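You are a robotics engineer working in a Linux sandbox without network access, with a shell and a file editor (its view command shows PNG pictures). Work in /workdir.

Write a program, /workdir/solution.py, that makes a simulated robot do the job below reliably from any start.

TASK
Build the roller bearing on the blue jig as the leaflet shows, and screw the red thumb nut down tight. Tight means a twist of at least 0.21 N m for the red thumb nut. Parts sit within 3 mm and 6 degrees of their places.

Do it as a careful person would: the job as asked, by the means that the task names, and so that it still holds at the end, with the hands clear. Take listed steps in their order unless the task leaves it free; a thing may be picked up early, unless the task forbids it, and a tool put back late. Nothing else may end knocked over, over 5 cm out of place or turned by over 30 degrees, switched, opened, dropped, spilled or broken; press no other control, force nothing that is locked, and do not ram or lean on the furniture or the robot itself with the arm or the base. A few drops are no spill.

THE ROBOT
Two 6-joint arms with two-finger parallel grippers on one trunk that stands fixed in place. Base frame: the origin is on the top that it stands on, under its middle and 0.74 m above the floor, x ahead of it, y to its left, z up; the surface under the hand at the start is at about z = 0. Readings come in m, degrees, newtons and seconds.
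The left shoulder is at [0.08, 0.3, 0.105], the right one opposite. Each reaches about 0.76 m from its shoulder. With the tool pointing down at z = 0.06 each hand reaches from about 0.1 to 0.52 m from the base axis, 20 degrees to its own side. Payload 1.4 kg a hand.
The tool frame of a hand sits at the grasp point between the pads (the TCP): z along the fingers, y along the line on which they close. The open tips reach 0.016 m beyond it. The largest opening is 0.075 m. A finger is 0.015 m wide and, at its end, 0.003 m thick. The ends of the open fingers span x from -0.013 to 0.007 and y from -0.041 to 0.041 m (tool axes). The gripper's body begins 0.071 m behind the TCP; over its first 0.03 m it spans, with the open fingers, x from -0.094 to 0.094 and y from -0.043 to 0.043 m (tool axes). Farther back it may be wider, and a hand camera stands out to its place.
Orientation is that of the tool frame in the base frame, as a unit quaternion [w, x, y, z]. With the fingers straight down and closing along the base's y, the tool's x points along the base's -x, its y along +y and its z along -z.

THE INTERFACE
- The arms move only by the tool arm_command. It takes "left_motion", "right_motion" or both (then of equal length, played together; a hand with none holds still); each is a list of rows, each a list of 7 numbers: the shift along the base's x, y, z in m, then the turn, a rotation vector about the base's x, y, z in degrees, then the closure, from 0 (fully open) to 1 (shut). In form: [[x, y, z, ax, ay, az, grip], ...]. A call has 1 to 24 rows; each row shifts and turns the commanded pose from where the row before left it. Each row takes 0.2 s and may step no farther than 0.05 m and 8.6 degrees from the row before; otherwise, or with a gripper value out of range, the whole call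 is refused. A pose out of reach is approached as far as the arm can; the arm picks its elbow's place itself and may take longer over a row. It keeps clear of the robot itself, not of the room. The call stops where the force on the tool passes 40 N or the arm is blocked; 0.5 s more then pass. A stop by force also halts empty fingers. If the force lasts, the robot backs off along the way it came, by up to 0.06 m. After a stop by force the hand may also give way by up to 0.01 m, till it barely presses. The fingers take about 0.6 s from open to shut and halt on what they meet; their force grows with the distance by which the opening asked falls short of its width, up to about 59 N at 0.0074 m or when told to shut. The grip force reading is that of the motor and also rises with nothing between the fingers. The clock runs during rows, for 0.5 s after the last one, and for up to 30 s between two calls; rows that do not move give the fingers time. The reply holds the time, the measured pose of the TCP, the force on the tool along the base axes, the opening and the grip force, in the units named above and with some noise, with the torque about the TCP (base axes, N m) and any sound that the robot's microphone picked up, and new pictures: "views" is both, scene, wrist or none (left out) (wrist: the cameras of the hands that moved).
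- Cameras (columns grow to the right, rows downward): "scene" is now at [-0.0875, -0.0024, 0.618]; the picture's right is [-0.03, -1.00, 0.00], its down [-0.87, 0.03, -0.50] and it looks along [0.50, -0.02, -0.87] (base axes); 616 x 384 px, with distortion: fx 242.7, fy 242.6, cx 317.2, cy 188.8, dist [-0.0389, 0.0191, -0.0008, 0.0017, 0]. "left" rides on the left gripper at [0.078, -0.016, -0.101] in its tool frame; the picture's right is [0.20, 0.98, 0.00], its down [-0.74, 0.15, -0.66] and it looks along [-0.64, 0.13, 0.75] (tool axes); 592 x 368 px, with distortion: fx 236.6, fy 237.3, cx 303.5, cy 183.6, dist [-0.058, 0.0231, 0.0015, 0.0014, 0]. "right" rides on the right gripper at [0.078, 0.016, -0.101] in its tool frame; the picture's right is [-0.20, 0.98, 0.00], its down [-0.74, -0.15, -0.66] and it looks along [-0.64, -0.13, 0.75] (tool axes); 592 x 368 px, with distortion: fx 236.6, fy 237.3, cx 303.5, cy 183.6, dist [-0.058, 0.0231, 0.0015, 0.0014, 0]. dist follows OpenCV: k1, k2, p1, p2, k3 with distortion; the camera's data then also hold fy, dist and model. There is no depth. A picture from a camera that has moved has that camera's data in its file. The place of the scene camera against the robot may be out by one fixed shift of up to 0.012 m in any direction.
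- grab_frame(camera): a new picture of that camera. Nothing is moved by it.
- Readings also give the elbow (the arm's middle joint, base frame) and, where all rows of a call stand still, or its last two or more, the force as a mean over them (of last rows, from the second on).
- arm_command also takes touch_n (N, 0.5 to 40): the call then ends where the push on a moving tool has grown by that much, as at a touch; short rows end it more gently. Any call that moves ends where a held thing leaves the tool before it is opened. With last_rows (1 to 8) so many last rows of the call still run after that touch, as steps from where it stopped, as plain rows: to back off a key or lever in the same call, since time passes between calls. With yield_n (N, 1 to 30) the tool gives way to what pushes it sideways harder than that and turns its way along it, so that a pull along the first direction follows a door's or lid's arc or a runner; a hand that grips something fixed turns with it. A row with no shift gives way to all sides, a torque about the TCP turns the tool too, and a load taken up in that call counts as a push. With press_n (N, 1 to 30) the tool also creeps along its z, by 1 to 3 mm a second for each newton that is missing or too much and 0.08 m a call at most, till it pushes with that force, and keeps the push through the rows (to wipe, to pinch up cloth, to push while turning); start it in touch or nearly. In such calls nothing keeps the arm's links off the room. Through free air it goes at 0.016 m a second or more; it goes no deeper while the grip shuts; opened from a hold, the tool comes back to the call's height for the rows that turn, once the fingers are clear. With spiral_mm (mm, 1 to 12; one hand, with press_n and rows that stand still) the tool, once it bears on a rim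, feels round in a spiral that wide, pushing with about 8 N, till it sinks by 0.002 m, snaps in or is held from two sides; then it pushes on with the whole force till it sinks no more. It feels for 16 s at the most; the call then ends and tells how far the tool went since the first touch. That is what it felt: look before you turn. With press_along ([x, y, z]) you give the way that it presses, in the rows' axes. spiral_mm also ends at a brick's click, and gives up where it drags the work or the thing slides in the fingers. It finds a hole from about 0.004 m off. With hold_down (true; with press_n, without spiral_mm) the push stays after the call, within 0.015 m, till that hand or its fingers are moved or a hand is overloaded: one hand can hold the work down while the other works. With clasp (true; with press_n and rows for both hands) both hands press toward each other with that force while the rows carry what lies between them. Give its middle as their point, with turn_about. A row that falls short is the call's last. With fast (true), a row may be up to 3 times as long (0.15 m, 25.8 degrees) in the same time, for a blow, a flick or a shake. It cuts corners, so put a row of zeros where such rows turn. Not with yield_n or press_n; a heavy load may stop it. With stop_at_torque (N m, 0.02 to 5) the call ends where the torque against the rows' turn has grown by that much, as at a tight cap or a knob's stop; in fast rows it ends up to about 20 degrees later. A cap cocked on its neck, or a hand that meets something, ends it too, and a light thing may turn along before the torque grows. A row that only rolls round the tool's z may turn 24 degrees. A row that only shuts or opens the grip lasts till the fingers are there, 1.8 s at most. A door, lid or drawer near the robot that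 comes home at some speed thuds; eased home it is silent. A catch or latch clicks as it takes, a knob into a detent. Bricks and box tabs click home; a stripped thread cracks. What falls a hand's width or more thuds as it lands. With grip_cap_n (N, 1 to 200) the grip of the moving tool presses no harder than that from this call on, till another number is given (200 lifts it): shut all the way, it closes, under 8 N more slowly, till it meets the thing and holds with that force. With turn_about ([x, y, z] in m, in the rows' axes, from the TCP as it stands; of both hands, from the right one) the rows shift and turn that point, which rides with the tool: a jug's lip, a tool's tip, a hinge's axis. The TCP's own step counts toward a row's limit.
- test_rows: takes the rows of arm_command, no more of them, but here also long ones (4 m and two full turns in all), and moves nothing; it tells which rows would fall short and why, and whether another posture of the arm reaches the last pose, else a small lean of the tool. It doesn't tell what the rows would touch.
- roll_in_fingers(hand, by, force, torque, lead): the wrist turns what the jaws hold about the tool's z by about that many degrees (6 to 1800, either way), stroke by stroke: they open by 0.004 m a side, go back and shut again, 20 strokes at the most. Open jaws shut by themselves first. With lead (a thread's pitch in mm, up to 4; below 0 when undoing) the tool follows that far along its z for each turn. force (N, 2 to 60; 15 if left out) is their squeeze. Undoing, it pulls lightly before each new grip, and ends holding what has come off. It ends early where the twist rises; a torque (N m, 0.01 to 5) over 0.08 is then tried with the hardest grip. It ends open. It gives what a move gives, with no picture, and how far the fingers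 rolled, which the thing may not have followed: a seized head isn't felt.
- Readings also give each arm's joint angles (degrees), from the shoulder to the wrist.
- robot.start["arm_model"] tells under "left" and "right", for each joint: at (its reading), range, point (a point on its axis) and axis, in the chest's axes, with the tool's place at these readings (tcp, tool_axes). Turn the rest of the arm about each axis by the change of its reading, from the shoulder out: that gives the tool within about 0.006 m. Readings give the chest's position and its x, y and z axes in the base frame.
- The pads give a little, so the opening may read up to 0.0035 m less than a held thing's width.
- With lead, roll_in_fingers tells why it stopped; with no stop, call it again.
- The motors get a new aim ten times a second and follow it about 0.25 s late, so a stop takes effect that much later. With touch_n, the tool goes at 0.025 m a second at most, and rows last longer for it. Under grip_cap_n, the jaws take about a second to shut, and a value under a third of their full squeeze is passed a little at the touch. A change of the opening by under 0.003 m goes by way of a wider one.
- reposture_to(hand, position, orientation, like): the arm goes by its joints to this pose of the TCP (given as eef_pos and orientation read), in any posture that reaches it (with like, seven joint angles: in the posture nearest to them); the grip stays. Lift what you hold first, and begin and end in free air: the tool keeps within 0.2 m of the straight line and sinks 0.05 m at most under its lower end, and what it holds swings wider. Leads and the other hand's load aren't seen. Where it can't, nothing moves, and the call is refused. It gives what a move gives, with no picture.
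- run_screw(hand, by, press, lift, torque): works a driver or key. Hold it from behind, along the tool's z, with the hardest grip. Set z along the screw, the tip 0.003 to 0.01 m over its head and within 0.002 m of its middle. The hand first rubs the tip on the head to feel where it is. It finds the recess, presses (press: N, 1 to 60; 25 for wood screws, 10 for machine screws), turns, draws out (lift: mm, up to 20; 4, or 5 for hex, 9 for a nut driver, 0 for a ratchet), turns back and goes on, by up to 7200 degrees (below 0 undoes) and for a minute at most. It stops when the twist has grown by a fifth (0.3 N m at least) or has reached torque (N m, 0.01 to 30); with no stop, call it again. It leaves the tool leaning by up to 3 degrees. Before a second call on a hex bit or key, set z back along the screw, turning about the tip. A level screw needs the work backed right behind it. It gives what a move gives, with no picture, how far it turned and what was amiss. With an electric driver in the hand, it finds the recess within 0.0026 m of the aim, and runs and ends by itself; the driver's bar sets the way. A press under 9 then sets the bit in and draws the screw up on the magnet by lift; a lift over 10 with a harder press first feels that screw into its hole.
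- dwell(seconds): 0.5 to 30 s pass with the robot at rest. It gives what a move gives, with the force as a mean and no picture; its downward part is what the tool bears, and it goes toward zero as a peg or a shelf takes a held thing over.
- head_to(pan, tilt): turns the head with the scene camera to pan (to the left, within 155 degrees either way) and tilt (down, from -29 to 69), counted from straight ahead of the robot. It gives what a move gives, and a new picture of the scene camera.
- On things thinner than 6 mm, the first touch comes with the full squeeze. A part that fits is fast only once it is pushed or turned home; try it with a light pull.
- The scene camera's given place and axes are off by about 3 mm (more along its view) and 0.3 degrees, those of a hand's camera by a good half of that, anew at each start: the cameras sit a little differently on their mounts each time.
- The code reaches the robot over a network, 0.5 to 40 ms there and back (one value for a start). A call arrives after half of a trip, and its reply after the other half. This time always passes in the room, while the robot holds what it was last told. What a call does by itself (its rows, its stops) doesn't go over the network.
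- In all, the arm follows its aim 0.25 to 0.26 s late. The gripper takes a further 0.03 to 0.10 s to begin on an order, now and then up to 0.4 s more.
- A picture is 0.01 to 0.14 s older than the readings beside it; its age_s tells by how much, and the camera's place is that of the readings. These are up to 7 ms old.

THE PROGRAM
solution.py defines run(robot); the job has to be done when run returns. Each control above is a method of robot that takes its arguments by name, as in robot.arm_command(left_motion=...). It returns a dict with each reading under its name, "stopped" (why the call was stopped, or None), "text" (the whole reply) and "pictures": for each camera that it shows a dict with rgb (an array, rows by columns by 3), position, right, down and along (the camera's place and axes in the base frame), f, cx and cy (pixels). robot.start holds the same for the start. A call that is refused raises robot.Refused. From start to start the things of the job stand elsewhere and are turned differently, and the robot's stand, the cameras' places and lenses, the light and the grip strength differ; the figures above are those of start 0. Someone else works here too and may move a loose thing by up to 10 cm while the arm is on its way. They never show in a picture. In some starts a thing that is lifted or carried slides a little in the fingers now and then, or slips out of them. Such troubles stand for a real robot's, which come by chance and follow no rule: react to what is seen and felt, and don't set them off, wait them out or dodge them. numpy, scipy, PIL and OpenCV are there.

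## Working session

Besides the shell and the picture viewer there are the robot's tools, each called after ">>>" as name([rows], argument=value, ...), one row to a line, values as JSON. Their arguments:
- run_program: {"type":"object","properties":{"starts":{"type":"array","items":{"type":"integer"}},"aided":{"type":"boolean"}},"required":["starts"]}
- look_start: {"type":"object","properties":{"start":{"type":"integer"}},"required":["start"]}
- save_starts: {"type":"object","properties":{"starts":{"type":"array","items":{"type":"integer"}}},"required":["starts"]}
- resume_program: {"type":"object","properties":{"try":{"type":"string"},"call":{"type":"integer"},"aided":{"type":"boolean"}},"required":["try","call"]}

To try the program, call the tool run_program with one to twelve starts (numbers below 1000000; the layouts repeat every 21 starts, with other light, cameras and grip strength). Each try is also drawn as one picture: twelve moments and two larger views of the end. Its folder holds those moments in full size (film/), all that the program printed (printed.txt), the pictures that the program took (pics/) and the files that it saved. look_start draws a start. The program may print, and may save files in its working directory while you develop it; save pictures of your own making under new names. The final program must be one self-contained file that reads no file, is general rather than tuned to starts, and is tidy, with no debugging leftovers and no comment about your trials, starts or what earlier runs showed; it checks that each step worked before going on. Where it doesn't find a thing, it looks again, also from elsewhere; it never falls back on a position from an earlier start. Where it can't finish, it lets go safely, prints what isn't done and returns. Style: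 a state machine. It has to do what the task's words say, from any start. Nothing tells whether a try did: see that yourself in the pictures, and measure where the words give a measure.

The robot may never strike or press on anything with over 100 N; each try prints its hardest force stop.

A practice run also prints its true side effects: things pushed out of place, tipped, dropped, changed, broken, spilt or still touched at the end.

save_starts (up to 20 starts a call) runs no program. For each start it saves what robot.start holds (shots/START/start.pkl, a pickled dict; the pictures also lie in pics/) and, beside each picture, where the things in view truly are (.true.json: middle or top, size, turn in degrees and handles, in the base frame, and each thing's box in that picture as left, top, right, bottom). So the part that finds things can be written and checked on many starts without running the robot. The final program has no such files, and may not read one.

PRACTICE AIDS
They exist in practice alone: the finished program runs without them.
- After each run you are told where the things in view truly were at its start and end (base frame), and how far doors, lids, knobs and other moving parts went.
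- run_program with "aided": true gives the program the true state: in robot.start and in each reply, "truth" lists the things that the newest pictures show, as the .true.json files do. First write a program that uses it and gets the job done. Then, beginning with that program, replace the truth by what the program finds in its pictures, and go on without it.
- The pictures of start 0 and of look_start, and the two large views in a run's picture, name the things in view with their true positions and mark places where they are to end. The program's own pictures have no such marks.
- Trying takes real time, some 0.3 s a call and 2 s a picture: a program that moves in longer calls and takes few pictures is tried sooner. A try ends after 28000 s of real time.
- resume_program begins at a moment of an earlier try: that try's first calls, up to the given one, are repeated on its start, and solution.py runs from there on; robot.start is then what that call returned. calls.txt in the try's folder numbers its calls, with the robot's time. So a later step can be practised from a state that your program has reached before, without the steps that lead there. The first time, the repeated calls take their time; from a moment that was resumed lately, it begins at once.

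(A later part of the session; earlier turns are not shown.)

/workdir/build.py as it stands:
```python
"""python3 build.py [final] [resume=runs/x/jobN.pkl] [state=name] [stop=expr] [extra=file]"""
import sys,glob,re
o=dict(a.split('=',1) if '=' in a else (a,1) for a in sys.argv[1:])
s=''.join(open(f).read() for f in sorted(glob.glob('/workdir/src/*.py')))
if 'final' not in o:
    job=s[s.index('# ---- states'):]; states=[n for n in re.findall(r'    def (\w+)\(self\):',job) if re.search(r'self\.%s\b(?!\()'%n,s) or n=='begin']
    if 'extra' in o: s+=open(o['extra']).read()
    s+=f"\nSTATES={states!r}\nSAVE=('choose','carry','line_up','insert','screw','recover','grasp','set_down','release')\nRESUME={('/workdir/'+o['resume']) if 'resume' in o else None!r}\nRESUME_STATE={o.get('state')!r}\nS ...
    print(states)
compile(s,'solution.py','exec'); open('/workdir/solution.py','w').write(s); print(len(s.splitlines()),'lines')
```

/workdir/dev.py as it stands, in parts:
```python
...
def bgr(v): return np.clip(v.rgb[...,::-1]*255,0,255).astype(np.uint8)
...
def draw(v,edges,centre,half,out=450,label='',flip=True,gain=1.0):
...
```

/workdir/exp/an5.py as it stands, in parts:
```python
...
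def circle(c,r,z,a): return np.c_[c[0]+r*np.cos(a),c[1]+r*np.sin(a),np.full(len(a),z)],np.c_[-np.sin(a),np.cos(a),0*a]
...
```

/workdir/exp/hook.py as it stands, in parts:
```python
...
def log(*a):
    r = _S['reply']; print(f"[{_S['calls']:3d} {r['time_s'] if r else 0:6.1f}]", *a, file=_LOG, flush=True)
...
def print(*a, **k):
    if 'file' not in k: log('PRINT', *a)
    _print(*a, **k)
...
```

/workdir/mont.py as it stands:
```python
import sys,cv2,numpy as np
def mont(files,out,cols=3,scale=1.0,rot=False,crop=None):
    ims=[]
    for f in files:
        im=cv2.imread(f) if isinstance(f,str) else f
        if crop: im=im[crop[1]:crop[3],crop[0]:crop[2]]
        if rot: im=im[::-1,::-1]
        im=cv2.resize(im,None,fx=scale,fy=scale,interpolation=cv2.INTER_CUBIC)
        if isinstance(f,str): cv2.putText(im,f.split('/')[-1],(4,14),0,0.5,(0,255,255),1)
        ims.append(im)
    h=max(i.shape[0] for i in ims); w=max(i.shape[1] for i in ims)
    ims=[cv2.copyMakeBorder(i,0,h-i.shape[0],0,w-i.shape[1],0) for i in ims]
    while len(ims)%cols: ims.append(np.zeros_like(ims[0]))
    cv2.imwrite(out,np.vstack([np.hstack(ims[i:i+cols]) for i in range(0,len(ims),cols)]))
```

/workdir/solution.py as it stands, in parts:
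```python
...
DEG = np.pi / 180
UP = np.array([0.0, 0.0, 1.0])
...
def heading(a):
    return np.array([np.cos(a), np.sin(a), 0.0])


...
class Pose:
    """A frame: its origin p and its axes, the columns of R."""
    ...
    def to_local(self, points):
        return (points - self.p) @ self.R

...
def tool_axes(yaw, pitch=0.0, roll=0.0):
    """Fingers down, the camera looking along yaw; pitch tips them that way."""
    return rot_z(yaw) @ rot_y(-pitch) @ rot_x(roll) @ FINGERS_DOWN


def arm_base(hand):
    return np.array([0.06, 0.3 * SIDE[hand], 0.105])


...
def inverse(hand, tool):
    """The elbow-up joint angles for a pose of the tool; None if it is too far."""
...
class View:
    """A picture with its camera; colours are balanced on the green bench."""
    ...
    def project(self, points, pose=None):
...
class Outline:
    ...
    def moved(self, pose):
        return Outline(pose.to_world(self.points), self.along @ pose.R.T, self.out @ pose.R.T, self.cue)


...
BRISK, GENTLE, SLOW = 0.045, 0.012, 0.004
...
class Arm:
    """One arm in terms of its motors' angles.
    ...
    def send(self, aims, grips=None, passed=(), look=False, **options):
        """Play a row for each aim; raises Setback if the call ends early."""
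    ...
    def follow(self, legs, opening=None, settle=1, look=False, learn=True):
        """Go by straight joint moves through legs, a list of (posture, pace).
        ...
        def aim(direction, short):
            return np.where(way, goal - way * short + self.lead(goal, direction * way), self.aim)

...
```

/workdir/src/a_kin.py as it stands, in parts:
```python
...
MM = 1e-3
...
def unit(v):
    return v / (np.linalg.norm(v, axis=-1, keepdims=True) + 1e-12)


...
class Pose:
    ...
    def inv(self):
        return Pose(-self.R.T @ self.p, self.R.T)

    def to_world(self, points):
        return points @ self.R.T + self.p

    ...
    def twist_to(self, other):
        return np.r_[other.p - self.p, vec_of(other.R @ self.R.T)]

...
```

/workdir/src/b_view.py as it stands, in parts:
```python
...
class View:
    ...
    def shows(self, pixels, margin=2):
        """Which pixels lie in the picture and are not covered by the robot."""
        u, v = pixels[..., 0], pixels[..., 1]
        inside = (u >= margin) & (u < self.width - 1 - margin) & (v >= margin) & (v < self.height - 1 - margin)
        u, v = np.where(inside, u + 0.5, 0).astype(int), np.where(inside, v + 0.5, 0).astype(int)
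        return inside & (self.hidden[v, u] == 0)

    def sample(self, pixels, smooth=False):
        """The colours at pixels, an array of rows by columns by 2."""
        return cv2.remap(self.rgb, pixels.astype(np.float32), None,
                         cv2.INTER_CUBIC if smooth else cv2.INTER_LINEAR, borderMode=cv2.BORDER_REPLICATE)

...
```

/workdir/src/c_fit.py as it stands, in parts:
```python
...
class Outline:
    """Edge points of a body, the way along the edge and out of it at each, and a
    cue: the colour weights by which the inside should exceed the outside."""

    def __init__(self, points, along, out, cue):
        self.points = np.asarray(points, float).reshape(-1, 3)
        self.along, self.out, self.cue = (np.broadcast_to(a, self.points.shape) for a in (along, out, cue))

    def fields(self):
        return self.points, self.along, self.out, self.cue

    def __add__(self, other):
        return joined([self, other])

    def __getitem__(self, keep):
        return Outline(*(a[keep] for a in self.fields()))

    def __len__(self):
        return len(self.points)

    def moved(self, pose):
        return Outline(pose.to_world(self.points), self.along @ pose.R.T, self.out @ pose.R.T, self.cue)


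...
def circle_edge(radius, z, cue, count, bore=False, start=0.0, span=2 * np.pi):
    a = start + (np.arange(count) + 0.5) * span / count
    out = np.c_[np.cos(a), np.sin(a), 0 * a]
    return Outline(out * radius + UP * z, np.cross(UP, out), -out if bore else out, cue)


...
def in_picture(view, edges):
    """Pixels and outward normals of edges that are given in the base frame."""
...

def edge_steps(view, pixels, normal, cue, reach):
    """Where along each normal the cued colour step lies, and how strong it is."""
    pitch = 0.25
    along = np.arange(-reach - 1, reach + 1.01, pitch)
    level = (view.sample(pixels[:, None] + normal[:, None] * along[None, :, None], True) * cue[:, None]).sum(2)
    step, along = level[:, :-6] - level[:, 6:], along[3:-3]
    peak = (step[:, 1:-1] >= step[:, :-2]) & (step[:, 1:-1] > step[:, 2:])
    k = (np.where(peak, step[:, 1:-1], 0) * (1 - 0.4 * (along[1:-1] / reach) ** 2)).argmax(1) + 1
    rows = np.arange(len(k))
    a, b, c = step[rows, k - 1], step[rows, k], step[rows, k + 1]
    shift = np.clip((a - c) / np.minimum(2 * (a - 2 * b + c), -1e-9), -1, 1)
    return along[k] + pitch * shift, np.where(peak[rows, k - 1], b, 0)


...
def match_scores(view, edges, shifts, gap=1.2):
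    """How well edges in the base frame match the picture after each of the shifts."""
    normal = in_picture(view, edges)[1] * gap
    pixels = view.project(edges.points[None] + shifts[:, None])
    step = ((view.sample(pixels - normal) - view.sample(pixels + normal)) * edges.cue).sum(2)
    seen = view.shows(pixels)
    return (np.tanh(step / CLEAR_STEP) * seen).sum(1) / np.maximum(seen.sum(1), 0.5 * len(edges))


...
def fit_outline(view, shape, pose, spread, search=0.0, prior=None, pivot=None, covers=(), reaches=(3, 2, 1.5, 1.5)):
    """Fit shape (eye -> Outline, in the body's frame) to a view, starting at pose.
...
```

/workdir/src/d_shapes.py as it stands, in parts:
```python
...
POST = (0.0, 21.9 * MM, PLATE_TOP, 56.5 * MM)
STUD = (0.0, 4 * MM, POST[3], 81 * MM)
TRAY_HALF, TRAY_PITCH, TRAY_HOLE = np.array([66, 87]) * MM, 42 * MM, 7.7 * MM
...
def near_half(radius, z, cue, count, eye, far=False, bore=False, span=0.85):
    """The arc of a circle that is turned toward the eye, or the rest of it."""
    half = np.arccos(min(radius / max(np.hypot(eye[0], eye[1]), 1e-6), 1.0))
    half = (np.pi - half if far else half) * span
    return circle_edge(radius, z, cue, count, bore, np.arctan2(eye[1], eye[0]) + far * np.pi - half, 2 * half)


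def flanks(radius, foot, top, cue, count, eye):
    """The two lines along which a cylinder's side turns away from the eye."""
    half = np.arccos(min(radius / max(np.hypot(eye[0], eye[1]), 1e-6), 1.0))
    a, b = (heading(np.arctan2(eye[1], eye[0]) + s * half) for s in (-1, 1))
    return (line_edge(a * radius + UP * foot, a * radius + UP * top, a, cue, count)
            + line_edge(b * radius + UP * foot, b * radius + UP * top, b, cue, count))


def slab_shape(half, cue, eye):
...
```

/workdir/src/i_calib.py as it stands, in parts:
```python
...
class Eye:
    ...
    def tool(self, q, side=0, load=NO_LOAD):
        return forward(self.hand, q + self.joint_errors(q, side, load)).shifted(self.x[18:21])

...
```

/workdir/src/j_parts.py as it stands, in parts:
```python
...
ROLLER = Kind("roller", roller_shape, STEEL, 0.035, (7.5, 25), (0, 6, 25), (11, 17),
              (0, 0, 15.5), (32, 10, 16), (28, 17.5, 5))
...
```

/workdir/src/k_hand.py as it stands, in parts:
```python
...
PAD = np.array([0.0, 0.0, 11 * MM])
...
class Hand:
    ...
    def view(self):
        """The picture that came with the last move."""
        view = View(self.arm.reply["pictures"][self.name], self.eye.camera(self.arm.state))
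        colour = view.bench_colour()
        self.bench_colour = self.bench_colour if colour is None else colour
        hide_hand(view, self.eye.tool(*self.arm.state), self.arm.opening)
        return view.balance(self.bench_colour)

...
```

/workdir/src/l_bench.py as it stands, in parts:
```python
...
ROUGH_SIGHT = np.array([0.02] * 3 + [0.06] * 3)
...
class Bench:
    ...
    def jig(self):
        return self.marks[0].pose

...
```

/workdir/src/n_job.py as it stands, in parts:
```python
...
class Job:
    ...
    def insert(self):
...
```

```bash
cd /workdir && cat >> dev.py <<'EOF'
class _Up(pickle.Unpickler):
    def persistent_load(self,k): return None if k=='robot' else k[1] if isinstance(k,tuple) else globals()[k]
def load(f): return _Up(open(f,'rb')).load()
def lview(run,n):
    d=load(f'/workdir/runs/{run}/view{n:03d}.pkl'); v=View.__new__(View); v.__dict__.update(d)
    v.raw=cv2.imdecode(d['raw8'],1).astype(np.float32)/255; v.hidden=cv2.imdecode(d['hid8'],0); v.rgb=v.raw*d['gain'].astype(np.float32); v.n=n; v.run=run; v.__dict__.setdefault('fits',[]); return v
def views(run): return sorted(int(f[-7:-4]) for f in glob.glob(f'/workdir/runs/{run}/view*.pkl'))
def overlay(v,scale=1.0,label=''):
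    im=cv2.resize(bgr(v),None,fx=scale,fy=scale,interpolation=cv2.INTER_CUBIC)
    for who,nm,p0,p1,cam,sup in v.fits:
        if nm not in globals(): continue
        e=globals()[nm](p1.to_local(cam.p)).moved(p1)
        for p in (v.project(e.points,cam)+0.5)*scale-0.5:
            if abs(p).max()<1e4: cv2.circle(im,tuple(int(t) for t in (p*8).round()),7,(0,0,255) if sup>0.7 else (255,0,255),-1,cv2.LINE_AA,3)
    im=im[::-1,::-1].copy(); cv2.putText(im,f'{v.n} {v.phase} {label}',(4,16),0,0.5,(0,255,255),1); return im
EOF
sed -i "s/re.search(r'self\\\\.%s\\\\b(?!\\\\()'%n,s)/re.search(r'self\\\\.%s\\\\b(?!\\\\()'%n,job)/" build.py
grep -E "^\[1(4[89]|5[0-3])" runs/011_start1/trace.txt | grep tray
python3 - <<'EOF'
from dev import *
mont([overlay(lview('011_start1',n)) for n in (148,149,150,151)],'v/a.png',2)
EOF
cat > exp/e5.py <<'EOF'
import pickle
def run(robot):
    h='right'; a=Arm(robot,h); out=[]
    def at(az,r,z,yaw,pitch): return inverse(h,Pose(arm_base(h)*[1,1,0]+heading(az*DEG)*r+UP*z,tool_axes((az+yaw)*DEG,pitch*DEG)))
    q=at(-30,0.33,0.13,0,8); a.follow([(q,BRISK)],settle=3); base=a.aim.copy(); d=np.array([1,1,-1,1,1,1])
    for x in list(np.arange(0,4,0.1))+list(np.arange(4,0,-0.1))+list(np.arange(0,2.5,0.1)):
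        a.send([base+d*x*DEG]); out.append((0,a.aim,a.q))
    for x in list(np.arange(0,3,0.1))+list(np.arange(3,0,-0.1)):
        a.send([base+d*(2.4+x*np.array([0,0,0,1,1,0]))*DEG]); out.append((1,a.aim,a.q))
    pickle.dump(out,open('log.pkl','wb'))
EOF
cat src/*.py exp/e5.py > solution.py
```

```text
[148  385.6]       fit sight tray_shape sup 0.81 n 106 d [ -0.66 -25.9   11.81] [ 2.96 -1.43  1.04]
[149  389.5]       fit sight tray_shape sup 0.58 n 38 d [-25.72  11.72 -25.3 ] [ 2.55 -1.84  0.19]
[150  394.1]       fit sight tray_shape sup 0.75 n 108 d [ -3.04   0.79 -15.03] [-1.22 -0.91  0.99]
[151  399.4]       fit sight tray_shape sup 0.90 n 108 d [-8.78 -3.48 -3.1 ] [0.97 2.63 0.6 ]
[153  407.3]       fit sight tray_shape sup 0.81 n 105 d [-6.69  9.18 -6.28] [ 2.32 -2.09  1.  ]
```

View /workdir/v/a.png

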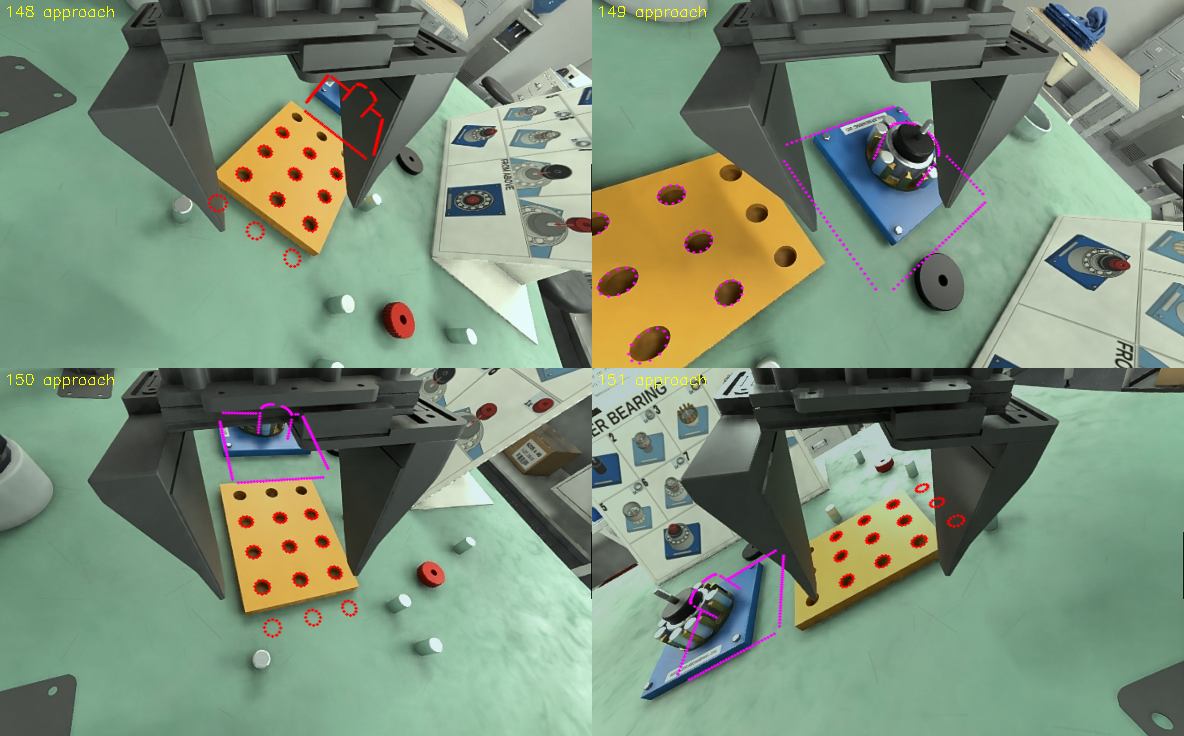

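>>> run_program(starts=[1], aided=true)

```text
start 1: the program ran to its end; ended at 123 s after 167 calls; force stops 0; side effects: none; picture: runs/012_start1/film.png
truly, at the start (base frame, m): bearing roller middle [0.2, -0.022, 0.013], turned 37.0 degrees; bearing roller middle [0.229, 0.047, 0.013], turned 94.0 degrees; bearing roller middle [0.439, -0.025, 0.013], turned 6.0 degrees; bearing roller middle [0.551, -0.164, 0.013], turned 70.0 degrees; bearing roller middle [0.398, -0.084, 0.013], turned 27.0 degrees; bearing roller middle [0.108, 0.003, 0.013], turned 28.0 degrees; bearing roller middle [0.115, 0.147, 0.013], turned -97.0 degrees; bearing roller middle [0.411, -0.265, 0.013], turned -48.0 degrees; bearing roller middle [0.24, -0.23, 0.013], turned 154.0 degrees; bearing roller middle [0.297, 0.017, 0.013], turned -137.0 degrees; bearing roller middle [0.158, -0.03, 0.013], turned 67.0 degrees; bearing roller middle [0.402, -0.215, 0.013], turned -143.0 degrees; ribbed inner ring middle [0.194, 0.2, 0.016], turned -9.0 degrees; brass cage middle [0.35, 0.315, 0.013], turned -83.0 degrees; wide outer ring middle [0.374, 0.475, 0.018], turned 77.0 degrees; thin angle ring middle [0.221, 0.383, 0.007], turned 82.0 degrees
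truly, at the end (base frame, m): bearing roller middle [0.2, -0.022, 0.013], turned 37.0 degrees; bearing roller middle [0.229, 0.047, 0.013], turned 94.0 degrees; bearing roller middle [0.439, -0.025, 0.013], turned 6.0 degrees; bearing roller middle [0.551, -0.164, 0.013], turned 70.0 degrees; bearing roller middle [0.398, -0.084, 0.013], turned 27.0 degrees; bearing roller middle [0.108, 0.003, 0.013], turned 28.0 degrees; bearing roller middle [0.115, 0.147, 0.013], turned -97.0 degrees; bearing roller middle [0.411, -0.265, 0.013], turned -48.0 degrees; bearing roller middle [0.24, -0.23, 0.013], turned 154.0 degrees; bearing roller middle [0.297, 0.017, 0.013], turned -137.0 degrees; bearing roller middle [0.158, -0.03, 0.013], turned 67.0 degrees; bearing roller middle [0.402, -0.215, 0.013], turned -143.0 degrees; ribbed inner ring middle [0.194, 0.2, 0.016], turned -9.0 degrees; brass cage middle [0.35, 0.315, 0.013], turned -83.0 degrees; wide outer ring middle [0.374, 0.475, 0.018], turned 77.0 degrees; thin angle ring middle [0.221, 0.383, 0.007], turned 82.0 degrees
```

```bash
cd /workdir && cat >> dev.py <<'EOF'
def plot(series,w=600,h=260,label='',lim=None):
    im=np.full((h,w,3),255,np.uint8); X=np.concatenate([s[0] for s in series]); Y=np.concatenate([s[1] for s in series])
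    x0,x1,y0,y1=X.min(),X.max(),*(lim or (Y.min(),Y.max()))
    for k,(x,y) in enumerate(series):
        p=np.c_[10+(np.array(x)-x0)/(x1-x0+1e-9)*(w-20),h-10-(np.array(y)-y0)/(y1-y0+1e-9)*(h-30)].astype(np.int32); c=[(0,0,255),(255,0,0),(0,150,0),(0,150,200),(150,0,150)][k%5]
        cv2.polylines(im,[p],False,c,1,cv2.LINE_AA)
        for t in p: cv2.circle(im,tuple(int(u) for u in t),2,c,-1)
    cv2.putText(im,f'{label} x {x0:.2f}..{x1:.2f} y {y0:.2f}..{y1:.2f}',(4,14),0,0.45,(0,0,0),1); cv2.rectangle(im,(0,0),(w-1,h-1),(0,0,0)); return im
EOF
python3 - <<'EOF'
from dev import *
L=pickle.load(open('runs/012_start1/log.pkl','rb')); A=np.array([l[1] for l in L])/DEG; Q=np.array([l[2] for l in L])/DEG
mont([plot([(A[a:b,j],Q[a:b,j]) for a,b in ((0,41),(40,81),(80,105),(104,165))],label=f'J{j+1} q vs aim',h=330) for j in range(6)],'v/a.png',2)
EOF
```

```text
(no output)
```

View /workdir/v/a.png

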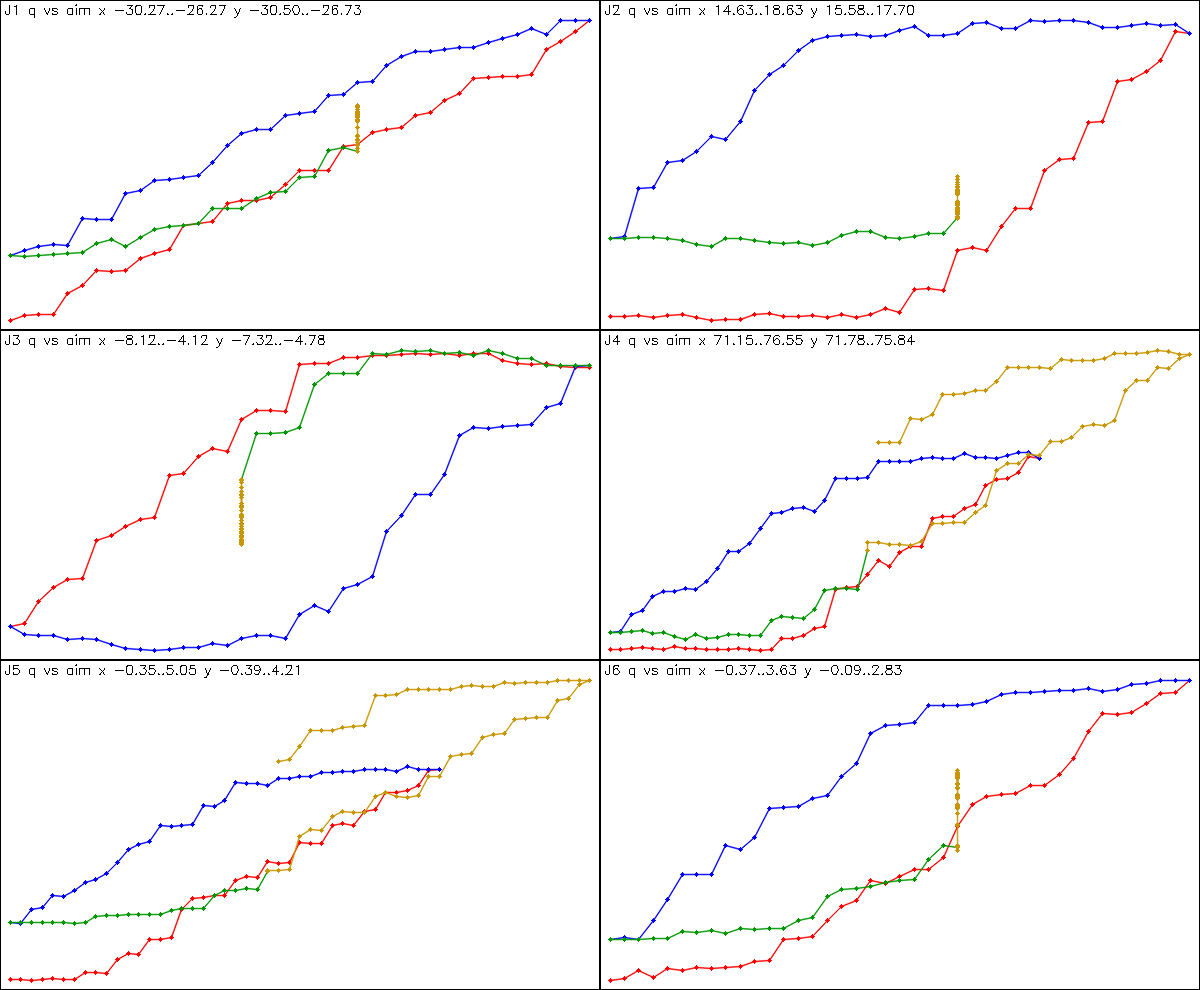

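```bash
cd /workdir && cat >> dev.py <<'EOF'
def close(v,half=0.035,out=400,edges=True,centre=None,label=''):
    P=v.tool@v.held if v.held else None; E=[]
    if edges:
        for who,nm,p0,p1,cam,sup in v.fits:
            if nm in globals() and who!='sight': E.append(globals()[nm](p1.to_local(cam.p)).moved(p1))
    c=centre if centre is not None else (P.to_world(UP*v.kind.height/2) if P else v.tool.to_world(np.array([0,0,0.025])))
    return draw(v,E,c,half,out,f'{v.n} {v.phase} {label}')
EOF
python3 - <<'EOF'
from dev import *
r='011_start9'; N=views(r); print(N)
L=[close(lview(r,n),0.028,edges=e) for n,e in ((170,False),(172,False),(176,False),(176,True))]
V=[lview(r,n) for n in N]; H=[v for v,w in zip(V,V[1:]) if v.phase=='line_up' and w.phase!='line_up' and v.kind is ROLLER]
L+=[close(v,0.028,edges=False) for v in H[:4]]
im=cv2.imread(sorted(glob.glob(f'runs/{r}/pics/*left.png'))[-1]); v=lview(r,176); v.rgb=im[...,::-1].astype(np.float32)/255; L.append(close(v,0.028,edges=False,label='blocked'))
L+=[close(v,0.06,edges=True,centre=v.jig.p+UP*0.04) for v in V if v.phase=='release'][-3:]
mont(L,'v/a.png',4)
EOF
```

```text
[9, 10, 11, 12, 13, 14, 15, 16, 19, 21, 22, 23, 24, 25, 31, 32, 35, 37, 38, 39, 43, 44, 46, 48, 49, 50, 51, 52, 57, 58, 60, 62, 63, 64, 68, 69, 70, 73, 75, 76, 77, 78, 79, 84, 85, 86, 88, 90, 91, 92, 93, 94, 99, 100, 101, 102, 104, 106, 107, 108, 109, 110, 114, 117, 118, 119, 120, 121, 122, 123, 124, 128, 129, 134, 135, 136, 137, 138, 139, 140, 143, 145, 146, 147, 148, 152, 153, 156, 162, 164, 165, 166, 167, 170, 172, 173, 174, 175, 176]
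```

View /workdir/v/a.png

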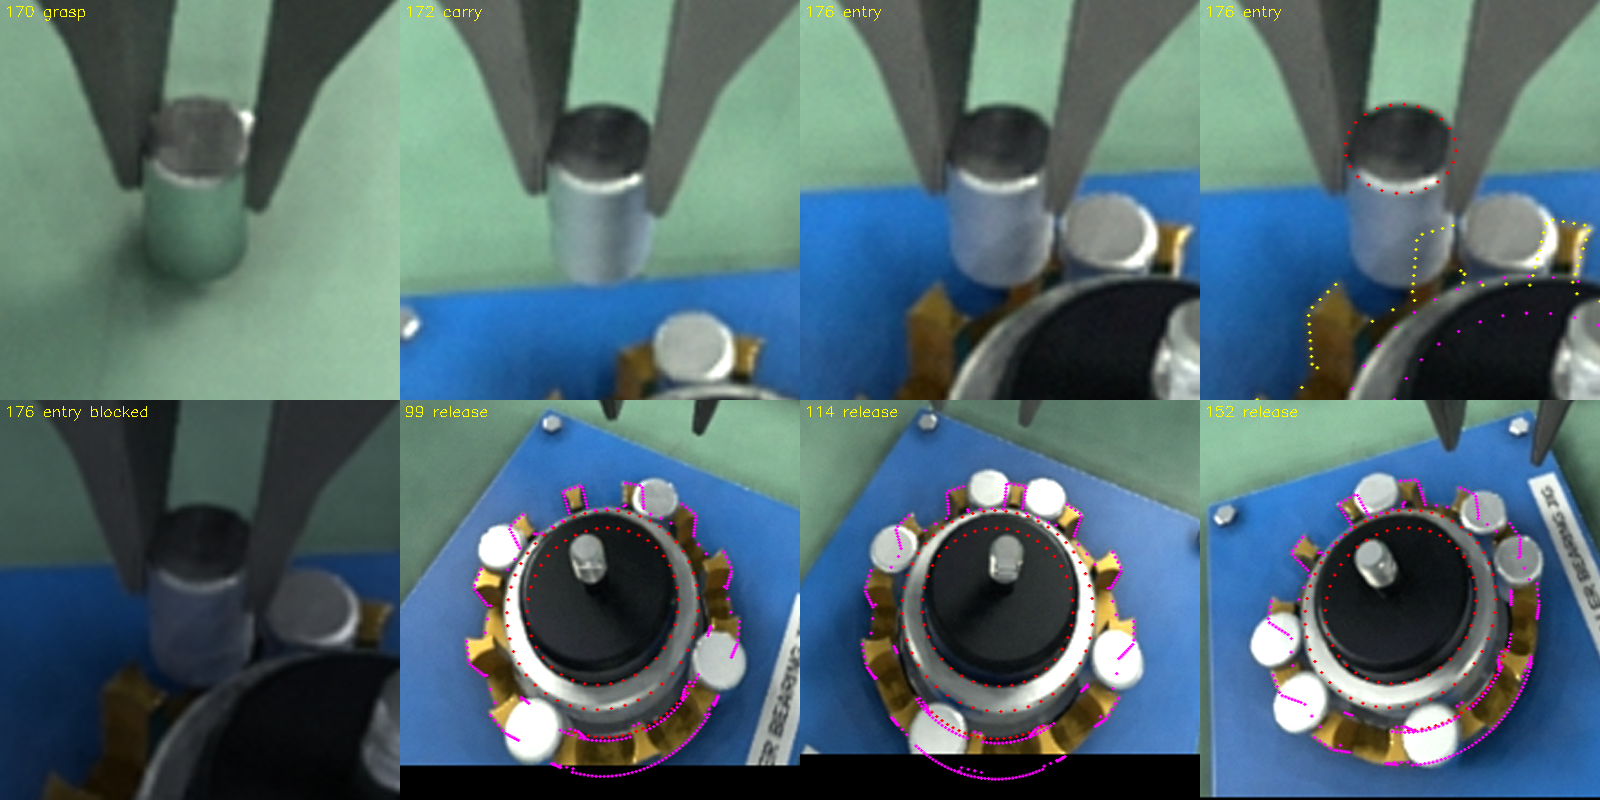

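```bash
cd /workdir && python3 - <<'EOF'
def sub(f,a,b,n=1):
    s=open(f).read(); assert a in s,(f,a); open(f,'w').write(s.replace(a,b) if n==0 else s.replace(a,b,n))
sub('src/c_fit.py','''    cue: the colour weights by which the inside should exceed the outside."""''','''    cue: the colour weights by which the inside should exceed the outside, or
    zeros if any change of colour will do."""''')
sub('src/c_fit.py','''def edge_steps(''','''def contrast(step, cue):
    return np.where(cue.any(-1), (step * cue).sum(-1), 0.6 * np.linalg.norm(step, axis=-1))


def edge_steps(''')
sub('src/c_fit.py','''    level = (view.sample(pixels[:, None] + normal[:, None] * along[None, :, None], True) * cue[:, None]).sum(2)
    step, along = level[:, :-6] - level[:, 6:], along[3:-3]''','''    colour = view.sample(pixels[:, None] + normal[:, None] * along[None, :, None], True)
    step, along = contrast(colour[:, :-6] - colour[:, 6:], cue[:, None]), along[3:-3]''')
sub('src/c_fit.py','''    step = ((view.sample(pixels - normal) - view.sample(pixels + normal)) * edges.cue).sum(2)''','''    step = contrast(view.sample(pixels - normal) - view.sample(pixels + normal), edges.cue)''')
sub('src/d_shapes.py','''PAPER = ''','''ANY = np.zeros(3)
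PAPER = ''')
EOF
cat > exp/f1.py <<'EOF'
import sys; sys.path.insert(0,'/workdir')
from dev import *
def held_roller(eye,c=1.0):
    r=7.5*MM
    return (near_half(r,(25-c)*MM,ANY,16,eye,far=True,span=0.8)+near_half(r,c*MM,ANY,20,eye,span=0.95)+flanks(r,2*MM,20*MM,ANY,10,eye))
L=[]
for r in ('011_start9','011_start1'):
    for n in views(r):
        v=lview(r,n)
        if v.phase=='grasp' and v.opening<0.016: 
            pose=[f for f in v.fits if f[0]=='grasp'][0][3]; held=v.tool.inv()@pose; print()
        elif v.kind is ROLLER: held=v.held
        else: continue
        sp=np.kron(np.eye(2),v.tool.R)*[3*MM,1*MM,3*MM,0.1*DEG,0.5*DEG,1e-4]
        f=fit_outline(v,held_roller,v.tool@held,sp,pivot=v.tool.to_world(PAD),reaches=(3,2,1.5,1.5)); h=v.tool.inv()@f.pose
        ray=unit(held.p-v.tool.to_local(v.pose.p)); side=unit(np.cross(ray,[1,0,0])); up=np.cross(side,ray); d=h.p-held.p
        print(v.phase[0],'%.2f'%f.support,'(%.1f %.2f %.2f y%.2f)'%(d@ray*1e3,d@side*1e3,d@up*1e3,h.p[1]*1e3),end=' ')
        if len(L)<12 and n%3==0: L.append(draw(v,[f.edges],f.pose.p+UP*0.012,0.02,330,str(n)))
mont(L,'v/a.png',4)
EOF
python3 exp/f1.py
```

```text
g 0.85 (0.0 0.89 0.19 y0.36) c 0.76 (-3.4 -0.43 0.66 y-0.74) e 0.85 (-0.9 -0.40 0.22 y-0.49) e 0.93 (-0.7 -0.40 0.15 y-0.48) e 0.93 (-0.9 -0.33 0.16 y-0.42) e 0.93 (-0.7 -0.30 0.10 y-0.37) 
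g 0.76 (-1.6 0.98 0.48 y0.07) c 0.96 (-1.4 -0.21 0.09 y-0.43) e 0.93 (-3.1 -0.20 -0.03 y-0.58) e 1.00 (-3.6 -0.25 0.01 y-0.67) 
g 0.85 (-1.7 -0.53 -0.04 y-0.41) c 0.97 (-3.0 -0.15 0.19 y-0.49) e 0.88 (-3.6 -0.28 0.36 y-0.66) e 1.00 (-2.6 -0.18 0.20 y-0.47) e 0.94 (-2.3 -0.19 0.18 y-0.46) e 0.97 (-2.5 -0.10 0.18 y-0.39) 
g 0.93 (-3.3 0.62 0.25 y0.33) c 0.97 (-0.6 0.14 0.59 y0.08) e 0.93 (-1.7 0.29 0.59 y0.12) e 0.83 (-2.1 0.35 0.65 y0.14) e 0.97 (-1.8 0.34 0.61 y0.16) e 0.97 (-1.7 0.34 0.58 y0.17) 
g 0.64 (-1.3 -0.84 0.04 y-0.32) c 0.85 (-1.2 -0.36 0.50 y-0.54) e 0.88 (-0.8 -0.22 0.29 y-0.38) e 0.91 (-0.4 -0.23 0.32 y-0.35) e 0.97 (-0.8 -0.18 0.32 y-0.34) e 0.85 (-1.1 -0.09 0.32 y-0.28) 
g 0.54 (-1.8 -0.39 0.39 y0.32) c 1.00 (0.8 -0.30 0.13 y0.12) e 1.00 (0.0 -0.25 0.23 y0.11) e 0.92 (0.4 -0.39 0.18 y0.00) e 0.92 (0.1 -0.21 0.15 y0.14) 
g 0.77 (-0.3 0.27 -0.07 y0.22) c 0.97 (-0.6 -0.11 -0.34 y-0.14) e 1.00 (-0.8 -0.04 -0.27 y-0.08) e 1.00 (-0.5 -0.11 -0.30 y-0.11) e 1.00 (-0.7 -0.10 -0.29 y-0.13) e 1.00 (-0.6 -0.20 -0.30 y-0.22) 
g 0.93 (-3.1 -1.44 0.67 y0.10) c 1.00 (-1.5 -1.32 0.46 y0.40) e 0.90 (-1.6 -1.37 0.28 y0.31) e 0.90 (-1.7 -1.36 0.23 y0.32) e 0.97 (-1.3 -1.33 0.13 y0.38) e 0.93 (-1.4 -1.44 0.09 y0.26) 
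g 0.71 (-3.2 -0.67 0.18 y0.01) c 0.83 (-0.9 -0.58 -0.16 y0.32) e 0.77 (-6.0 -0.05 0.62 y0.36) e 0.97 (-2.9 -0.49 0.10 y0.22) e 1.00 (-2.7 -0.47 0.11 y0.26) 
g 0.88 (-3.6 0.00 0.29 y-0.07) c 0.96 (-2.0 0.11 0.27 y0.19) e 0.92 (-1.3 0.16 0.17 y0.30) e 0.92 (-1.4 0.20 0.18 y0.33) e 0.92 (-1.6 0.19 0.21 y0.31) e 0.92 (-1.4 0.23 0.20 y0.37) 
g 0.83 (-2.9 -0.42 -0.07 y0.14) c 0.80 (-2.4 -0.26 -0.03 y0.35) e 0.83 (-2.7 -0.23 -0.00 y0.35) e 0.90 (-2.8 -0.30 -0.00 y0.26) e 0.87 (-2.7 -0.33 0.01 y0.25) e 0.90 (-2.8 -0.28 0.01 y0.29) 
g 0.85 (-4.2 -0.86 -0.05 y-0.10) c 0.96 (-1.7 -0.69 -0.01 y0.33) e 0.93 (-1.4 -0.75 -0.08 y0.31) e 0.86 (-0.9 -0.69 -0.08 y0.42) e 0.86 (-0.8 -0.64 -0.08 y0.47) e 0.93 (-1.0 -0.69 -0.13 y0.40) 
g 0.63 (-4.1 -0.45 0.12 y0.26) c 0.93 (-2.3 -0.84 -0.21 y0.05) e 1.00 (-3.9 -0.48 -0.06 y0.23) e 1.00 (-4.2 -0.39 0.01 y0.29) e 0.90 (-4.2 -0.39 -0.02 y0.30) e 0.97 (-4.0 -0.43 -0.10 y0.27) 
g 0.52 (-2.3 0.28 0.09 y0.87) c 1.00 (-0.5 0.31 -0.30 y0.41) e 0.90 (-2.2 0.03 -0.14 y-0.04) e 0.97 (-0.4 0.32 -0.27 y0.42) e 1.00 (-0.2 0.26 -0.28 y0.38) e 0.97 (-0.7 0.29 -0.17 y0.36) 
g 0.87 (1.9 0.82 -0.33 y1.37) c 0.97 (1.7 0.51 -0.30 y1.08) e 0.97 (2.6 0.24 -0.42 y0.71) e 0.97 (3.2 0.14 -0.44 y0.54) 
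g 0.74 (-1.8 0.58 0.31 y0.93) s 1.00 (-2.6 0.32 0.43 y0.76) 
g 0.85 (-4.6 -0.31 0.90 y0.32) c 0.97 (-4.2 -0.47 1.01 y0.10) e 0.88 (-4.4 -0.43 0.90 y0.17) e 0.94 (-4.8 -0.54 0.91 y0.11) e 0.94 (-4.9 -0.54 0.94 y0.12) e 0.97 (-4.6 -0.47 0.88 y0.15) 
```

View /workdir/v/a.png

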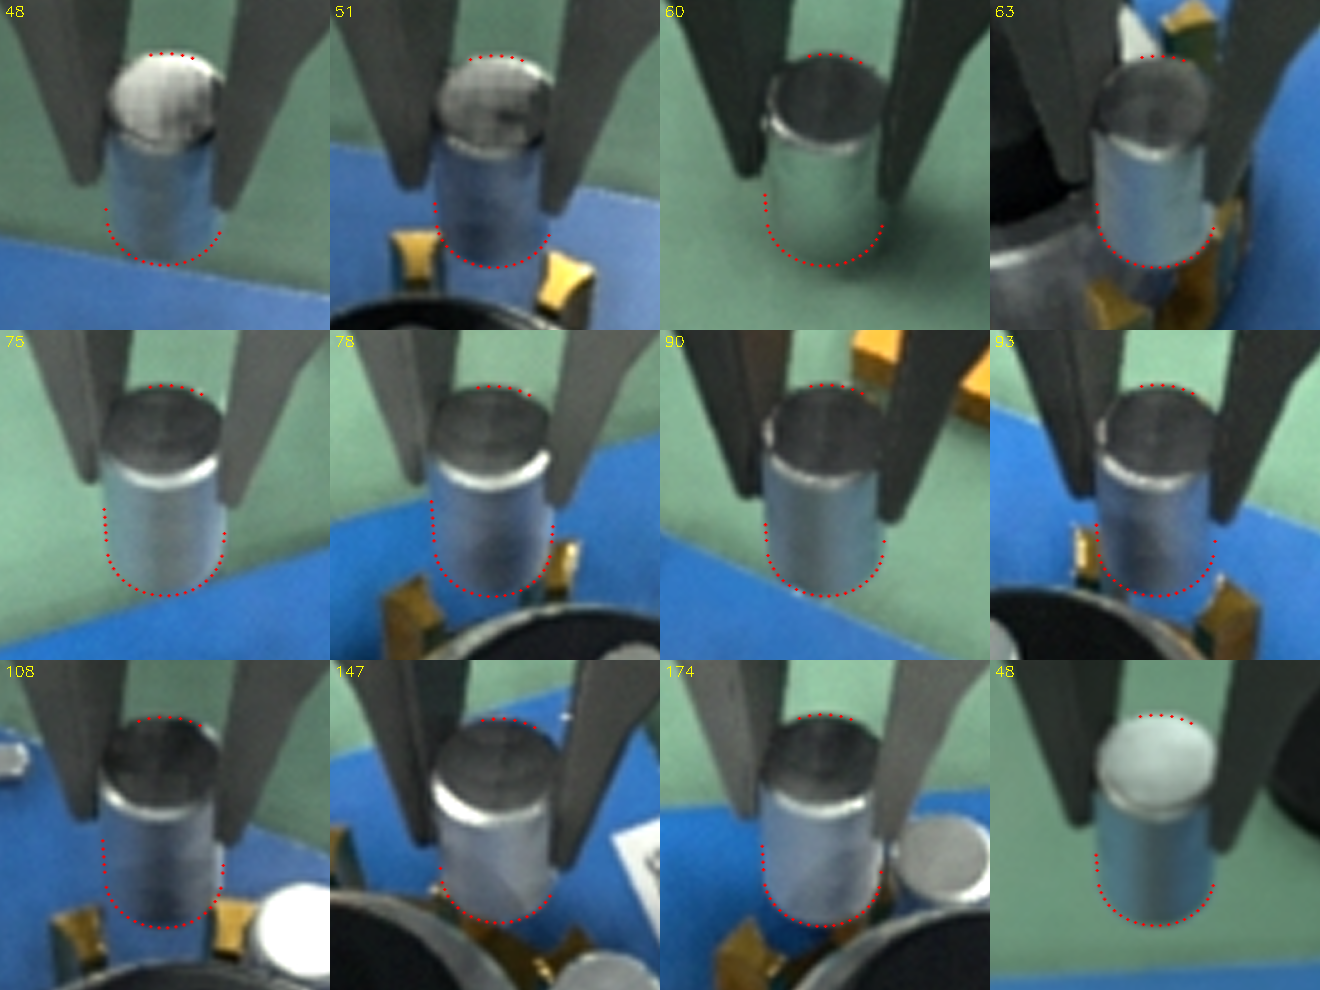

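```bash
cd /workdir && python3 - <<'EOF'
from dev import *
import collections
c=collections.Counter()
for f in glob.glob('shots/*/pics/*.true.json'):
    T=json.load(open(f))['things']
    if len(T)<16:
        for t in T: c[t['name']]+=1
print(c)
# tray outline against the hole fit, seated rollers
def tray_rim(eye): return slab_shape(TRAY_HALF,np.array([0.9,-0.3,-0.6]),eye)
for r,N in (('011_start1',(8,9,10,11,12,13,148,149,150,151,152,153)),):
    for n in N:
        v=lview(r,n); f=[f for f in v.fits if f[1]=='tray_shape']
        if not f: continue
        v.pose=f[0][4]; a=fit_outline(v,tray_rim,f[0][2],ROUGH_SIGHT,0.035,reaches=(8,5,3,2)); b=fit_outline(v,tray_shape,a.pose,ROUGH_SIGHT,reaches=(4,2,1.5,1.5))
        print(n,'%.2f %d | %.2f %d'%(a.support,a.count,b.support,b.count),f[0][2].twist_to(a.pose)[:3]*1e3,a.pose.twist_to(b.pose)[:3]*1e3)
def top(eye): return circle_edge(7.3*MM,24.5*MM,np.array([0.7,0.3,0.0]),24)
L=[]
for r in ('011_start9','011_start1'):
    for n in views(r):
        v=lview(r,n)
        if v.phase=='release' and v.built[-1][0] is ROLLER:
            P=v.jig@v.built[-1][1]; o=[]
            for sh in (roller_shape,top):
                f=fit_outline(v,sh,P,np.array([2*MM,2*MM,0.1*MM,1e-3,1e-3,1e-4]),covers=[(v.jig,POST),(v.jig,STUD)]); o.append('%.2f %d %s'%(f.support,f.count,(f.pose.p-P.p)[:2]*1e3))
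            print(n,o); L.append(draw(v,[f.edges],P.p+UP*0.025,0.018,200,str(n)))
mont(L,'v/a.png',8)
EOF
```

```text
Counter()
8 1.00 46 | 1.00 39 [ -0.4798 -12.2724  -1.7844] [-3.7003  3.6334  5.0284]
9 1.00 82 | 1.00 127 [ 6.271  -0.8286  0.5557] [-3.0575 -0.4491  4.2634]
10 1.00 90 | 1.00 134 [-0.313  -0.5339 -3.6144] [-2.8896  2.21    3.0653]
11 1.00 109 | 1.00 144 [-3.8504 -4.9954 -6.0534] [1.2319 5.0924 4.4503]
12 1.00 28 | 1.00 31 [-0.0032 -0.7635  1.2166] [2.3029 1.4989 0.1891]
13 0.96 68 | 0.50 48 [  0.9797 -13.3141  -4.0451] [ -5.2003 -14.6457  -2.3664]
148 1.00 91 | 1.00 130 [-0.9772 21.2407  9.0343] [-0.4248 -5.2097  4.916 ]
149 0.36 16 | 0.05 3 [-2.4578 16.6931  6.6857] [-2.936  -1.0617 -5.3647]
150 0.53 47 | 0.20 29 [-18.9689  17.8837   5.7971] [-3.7087 -6.5376 13.3033]
151 0.55 45 | 0.90 108 [ -0.0519   0.1281 -10.455 ] [-8.7334 -3.6065  7.349 ]
152 0.00 0 | 0.00 0 [0. 0. 0.] [0. 0. 0.]
153 0.51 44 | 0.81 105 [-4.1186  9.7102 -6.4569] [-2.5821 -0.5068  0.1857]
57 ['0.75 15 [ 0.8256 -0.8094]', '0.65 13 [ 0.7409 -0.7872]']
68 ['1.00 24 [-0.0647  0.5701]', '1.00 24 [-0.0601  0.5989]']
84 ['0.96 23 [ 0.0941 -0.3451]', '0.96 23 [ 0.0326 -0.4123]']
99 ['1.00 24 [ 0.3261 -0.1299]', '1.00 24 [ 0.3074 -0.0745]']
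114 ['0.79 15 [ 0.4193 -0.1558]', '0.74 14 [ 0.3332 -0.1746]']
152 ['0.92 22 [ 0.7691 -0.0833]', '0.92 22 [ 0.7571 -0.0243]']
57 ['0.95 19 [ 0.6509 -0.1428]', '0.95 19 [ 0.5814 -0.1422]']
70 ['0.83 20 [0.6618 0.7732]', '0.88 21 [0.7458 0.7302]']
85 ['0.62 15 [ 0.6766 -0.389 ]', '0.67 16 [ 0.8275 -0.2991]']
99 ['0.88 21 [ 0.2568 -1.0412]', '0.96 23 [ 0.1596 -0.9674]']
112 ['1.00 20 [-0.1647  0.0081]', '1.00 20 [-0.2654 -0.0214]']
127 ['0.96 23 [0.3153 0.3728]', '1.00 24 [0.3366 0.4234]']
143 ['0.71 17 [ 0.5203 -0.2575]', '0.79 19 [ 0.2908 -0.3981]']
167 ['0.29 7 [-0.5303 -1.5023]', '0.33 8 [-1.5526 -1.5228]']
```

View /workdir/v/a.png

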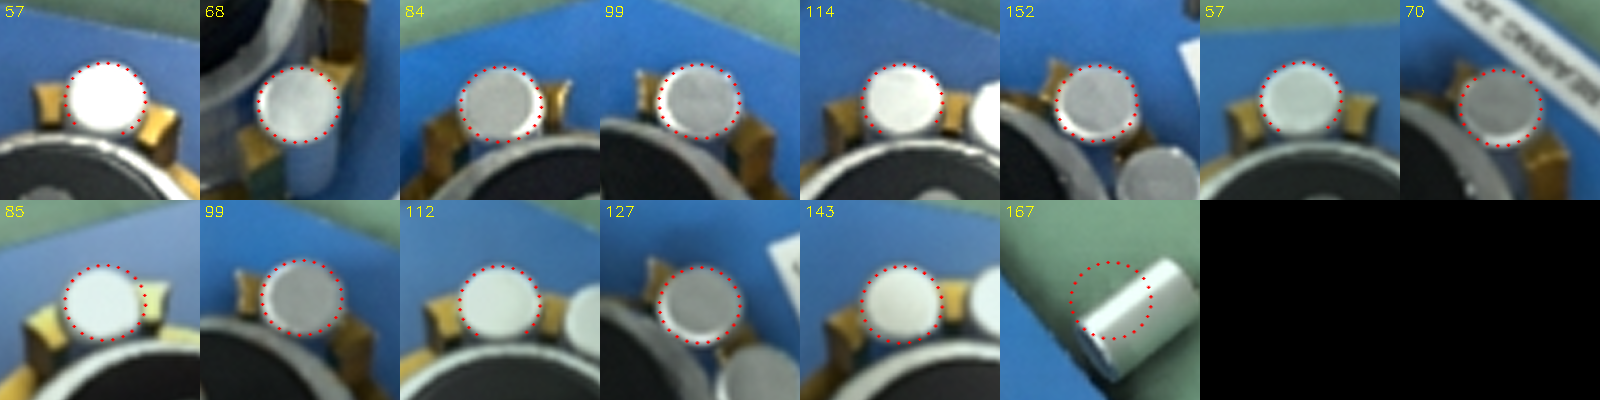

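```bash
cd /workdir && python3 - <<'EOF'
from dev import *
cue=np.array([0.9,-0.3,-0.6]); R=[[] for _ in range(8)]
for r in ('011_start1','011_start9'):
    for n in views(r)[:60]:
        v=lview(r,n); f=[f for f in v.fits if f[1]=='tray_shape' and f[5]>0.97]
        if not f or n>140: continue
        v.pose=f[0][4]; P=f[0][3]; eye=P.to_local(v.pose.p); e=slab_shape(TRAY_HALF,cue,eye).moved(P); px,nm=in_picture(v,e); off,st=edge_steps(v,px,nm,e.cue,6)
        mm=((v.project(e.points+1e-3*e.out)-px)*nm).sum(1); ok=v.shows(px)&(st>0.08)
        for k in range(4):
            s=slice(30*k,30*k+30); near=eye@heading(k*np.pi/2)>TRAY_HALF[k%2]
            if ok[s].sum()>10: R[k%2*2+near].append(np.median((off/mm)[s][ok[s]]))
for r in R[:4]: print(len(r),np.percentile(r,[20,50,80]))
EOF
```

```text
61 [-1.8423 -1.6904 -1.4385]
19 [-1.6184 -1.5163 -1.315 ]
31 [-1.3116 -1.0535 -0.8509]
54 [-1.7682 -1.492  -1.2706]
```

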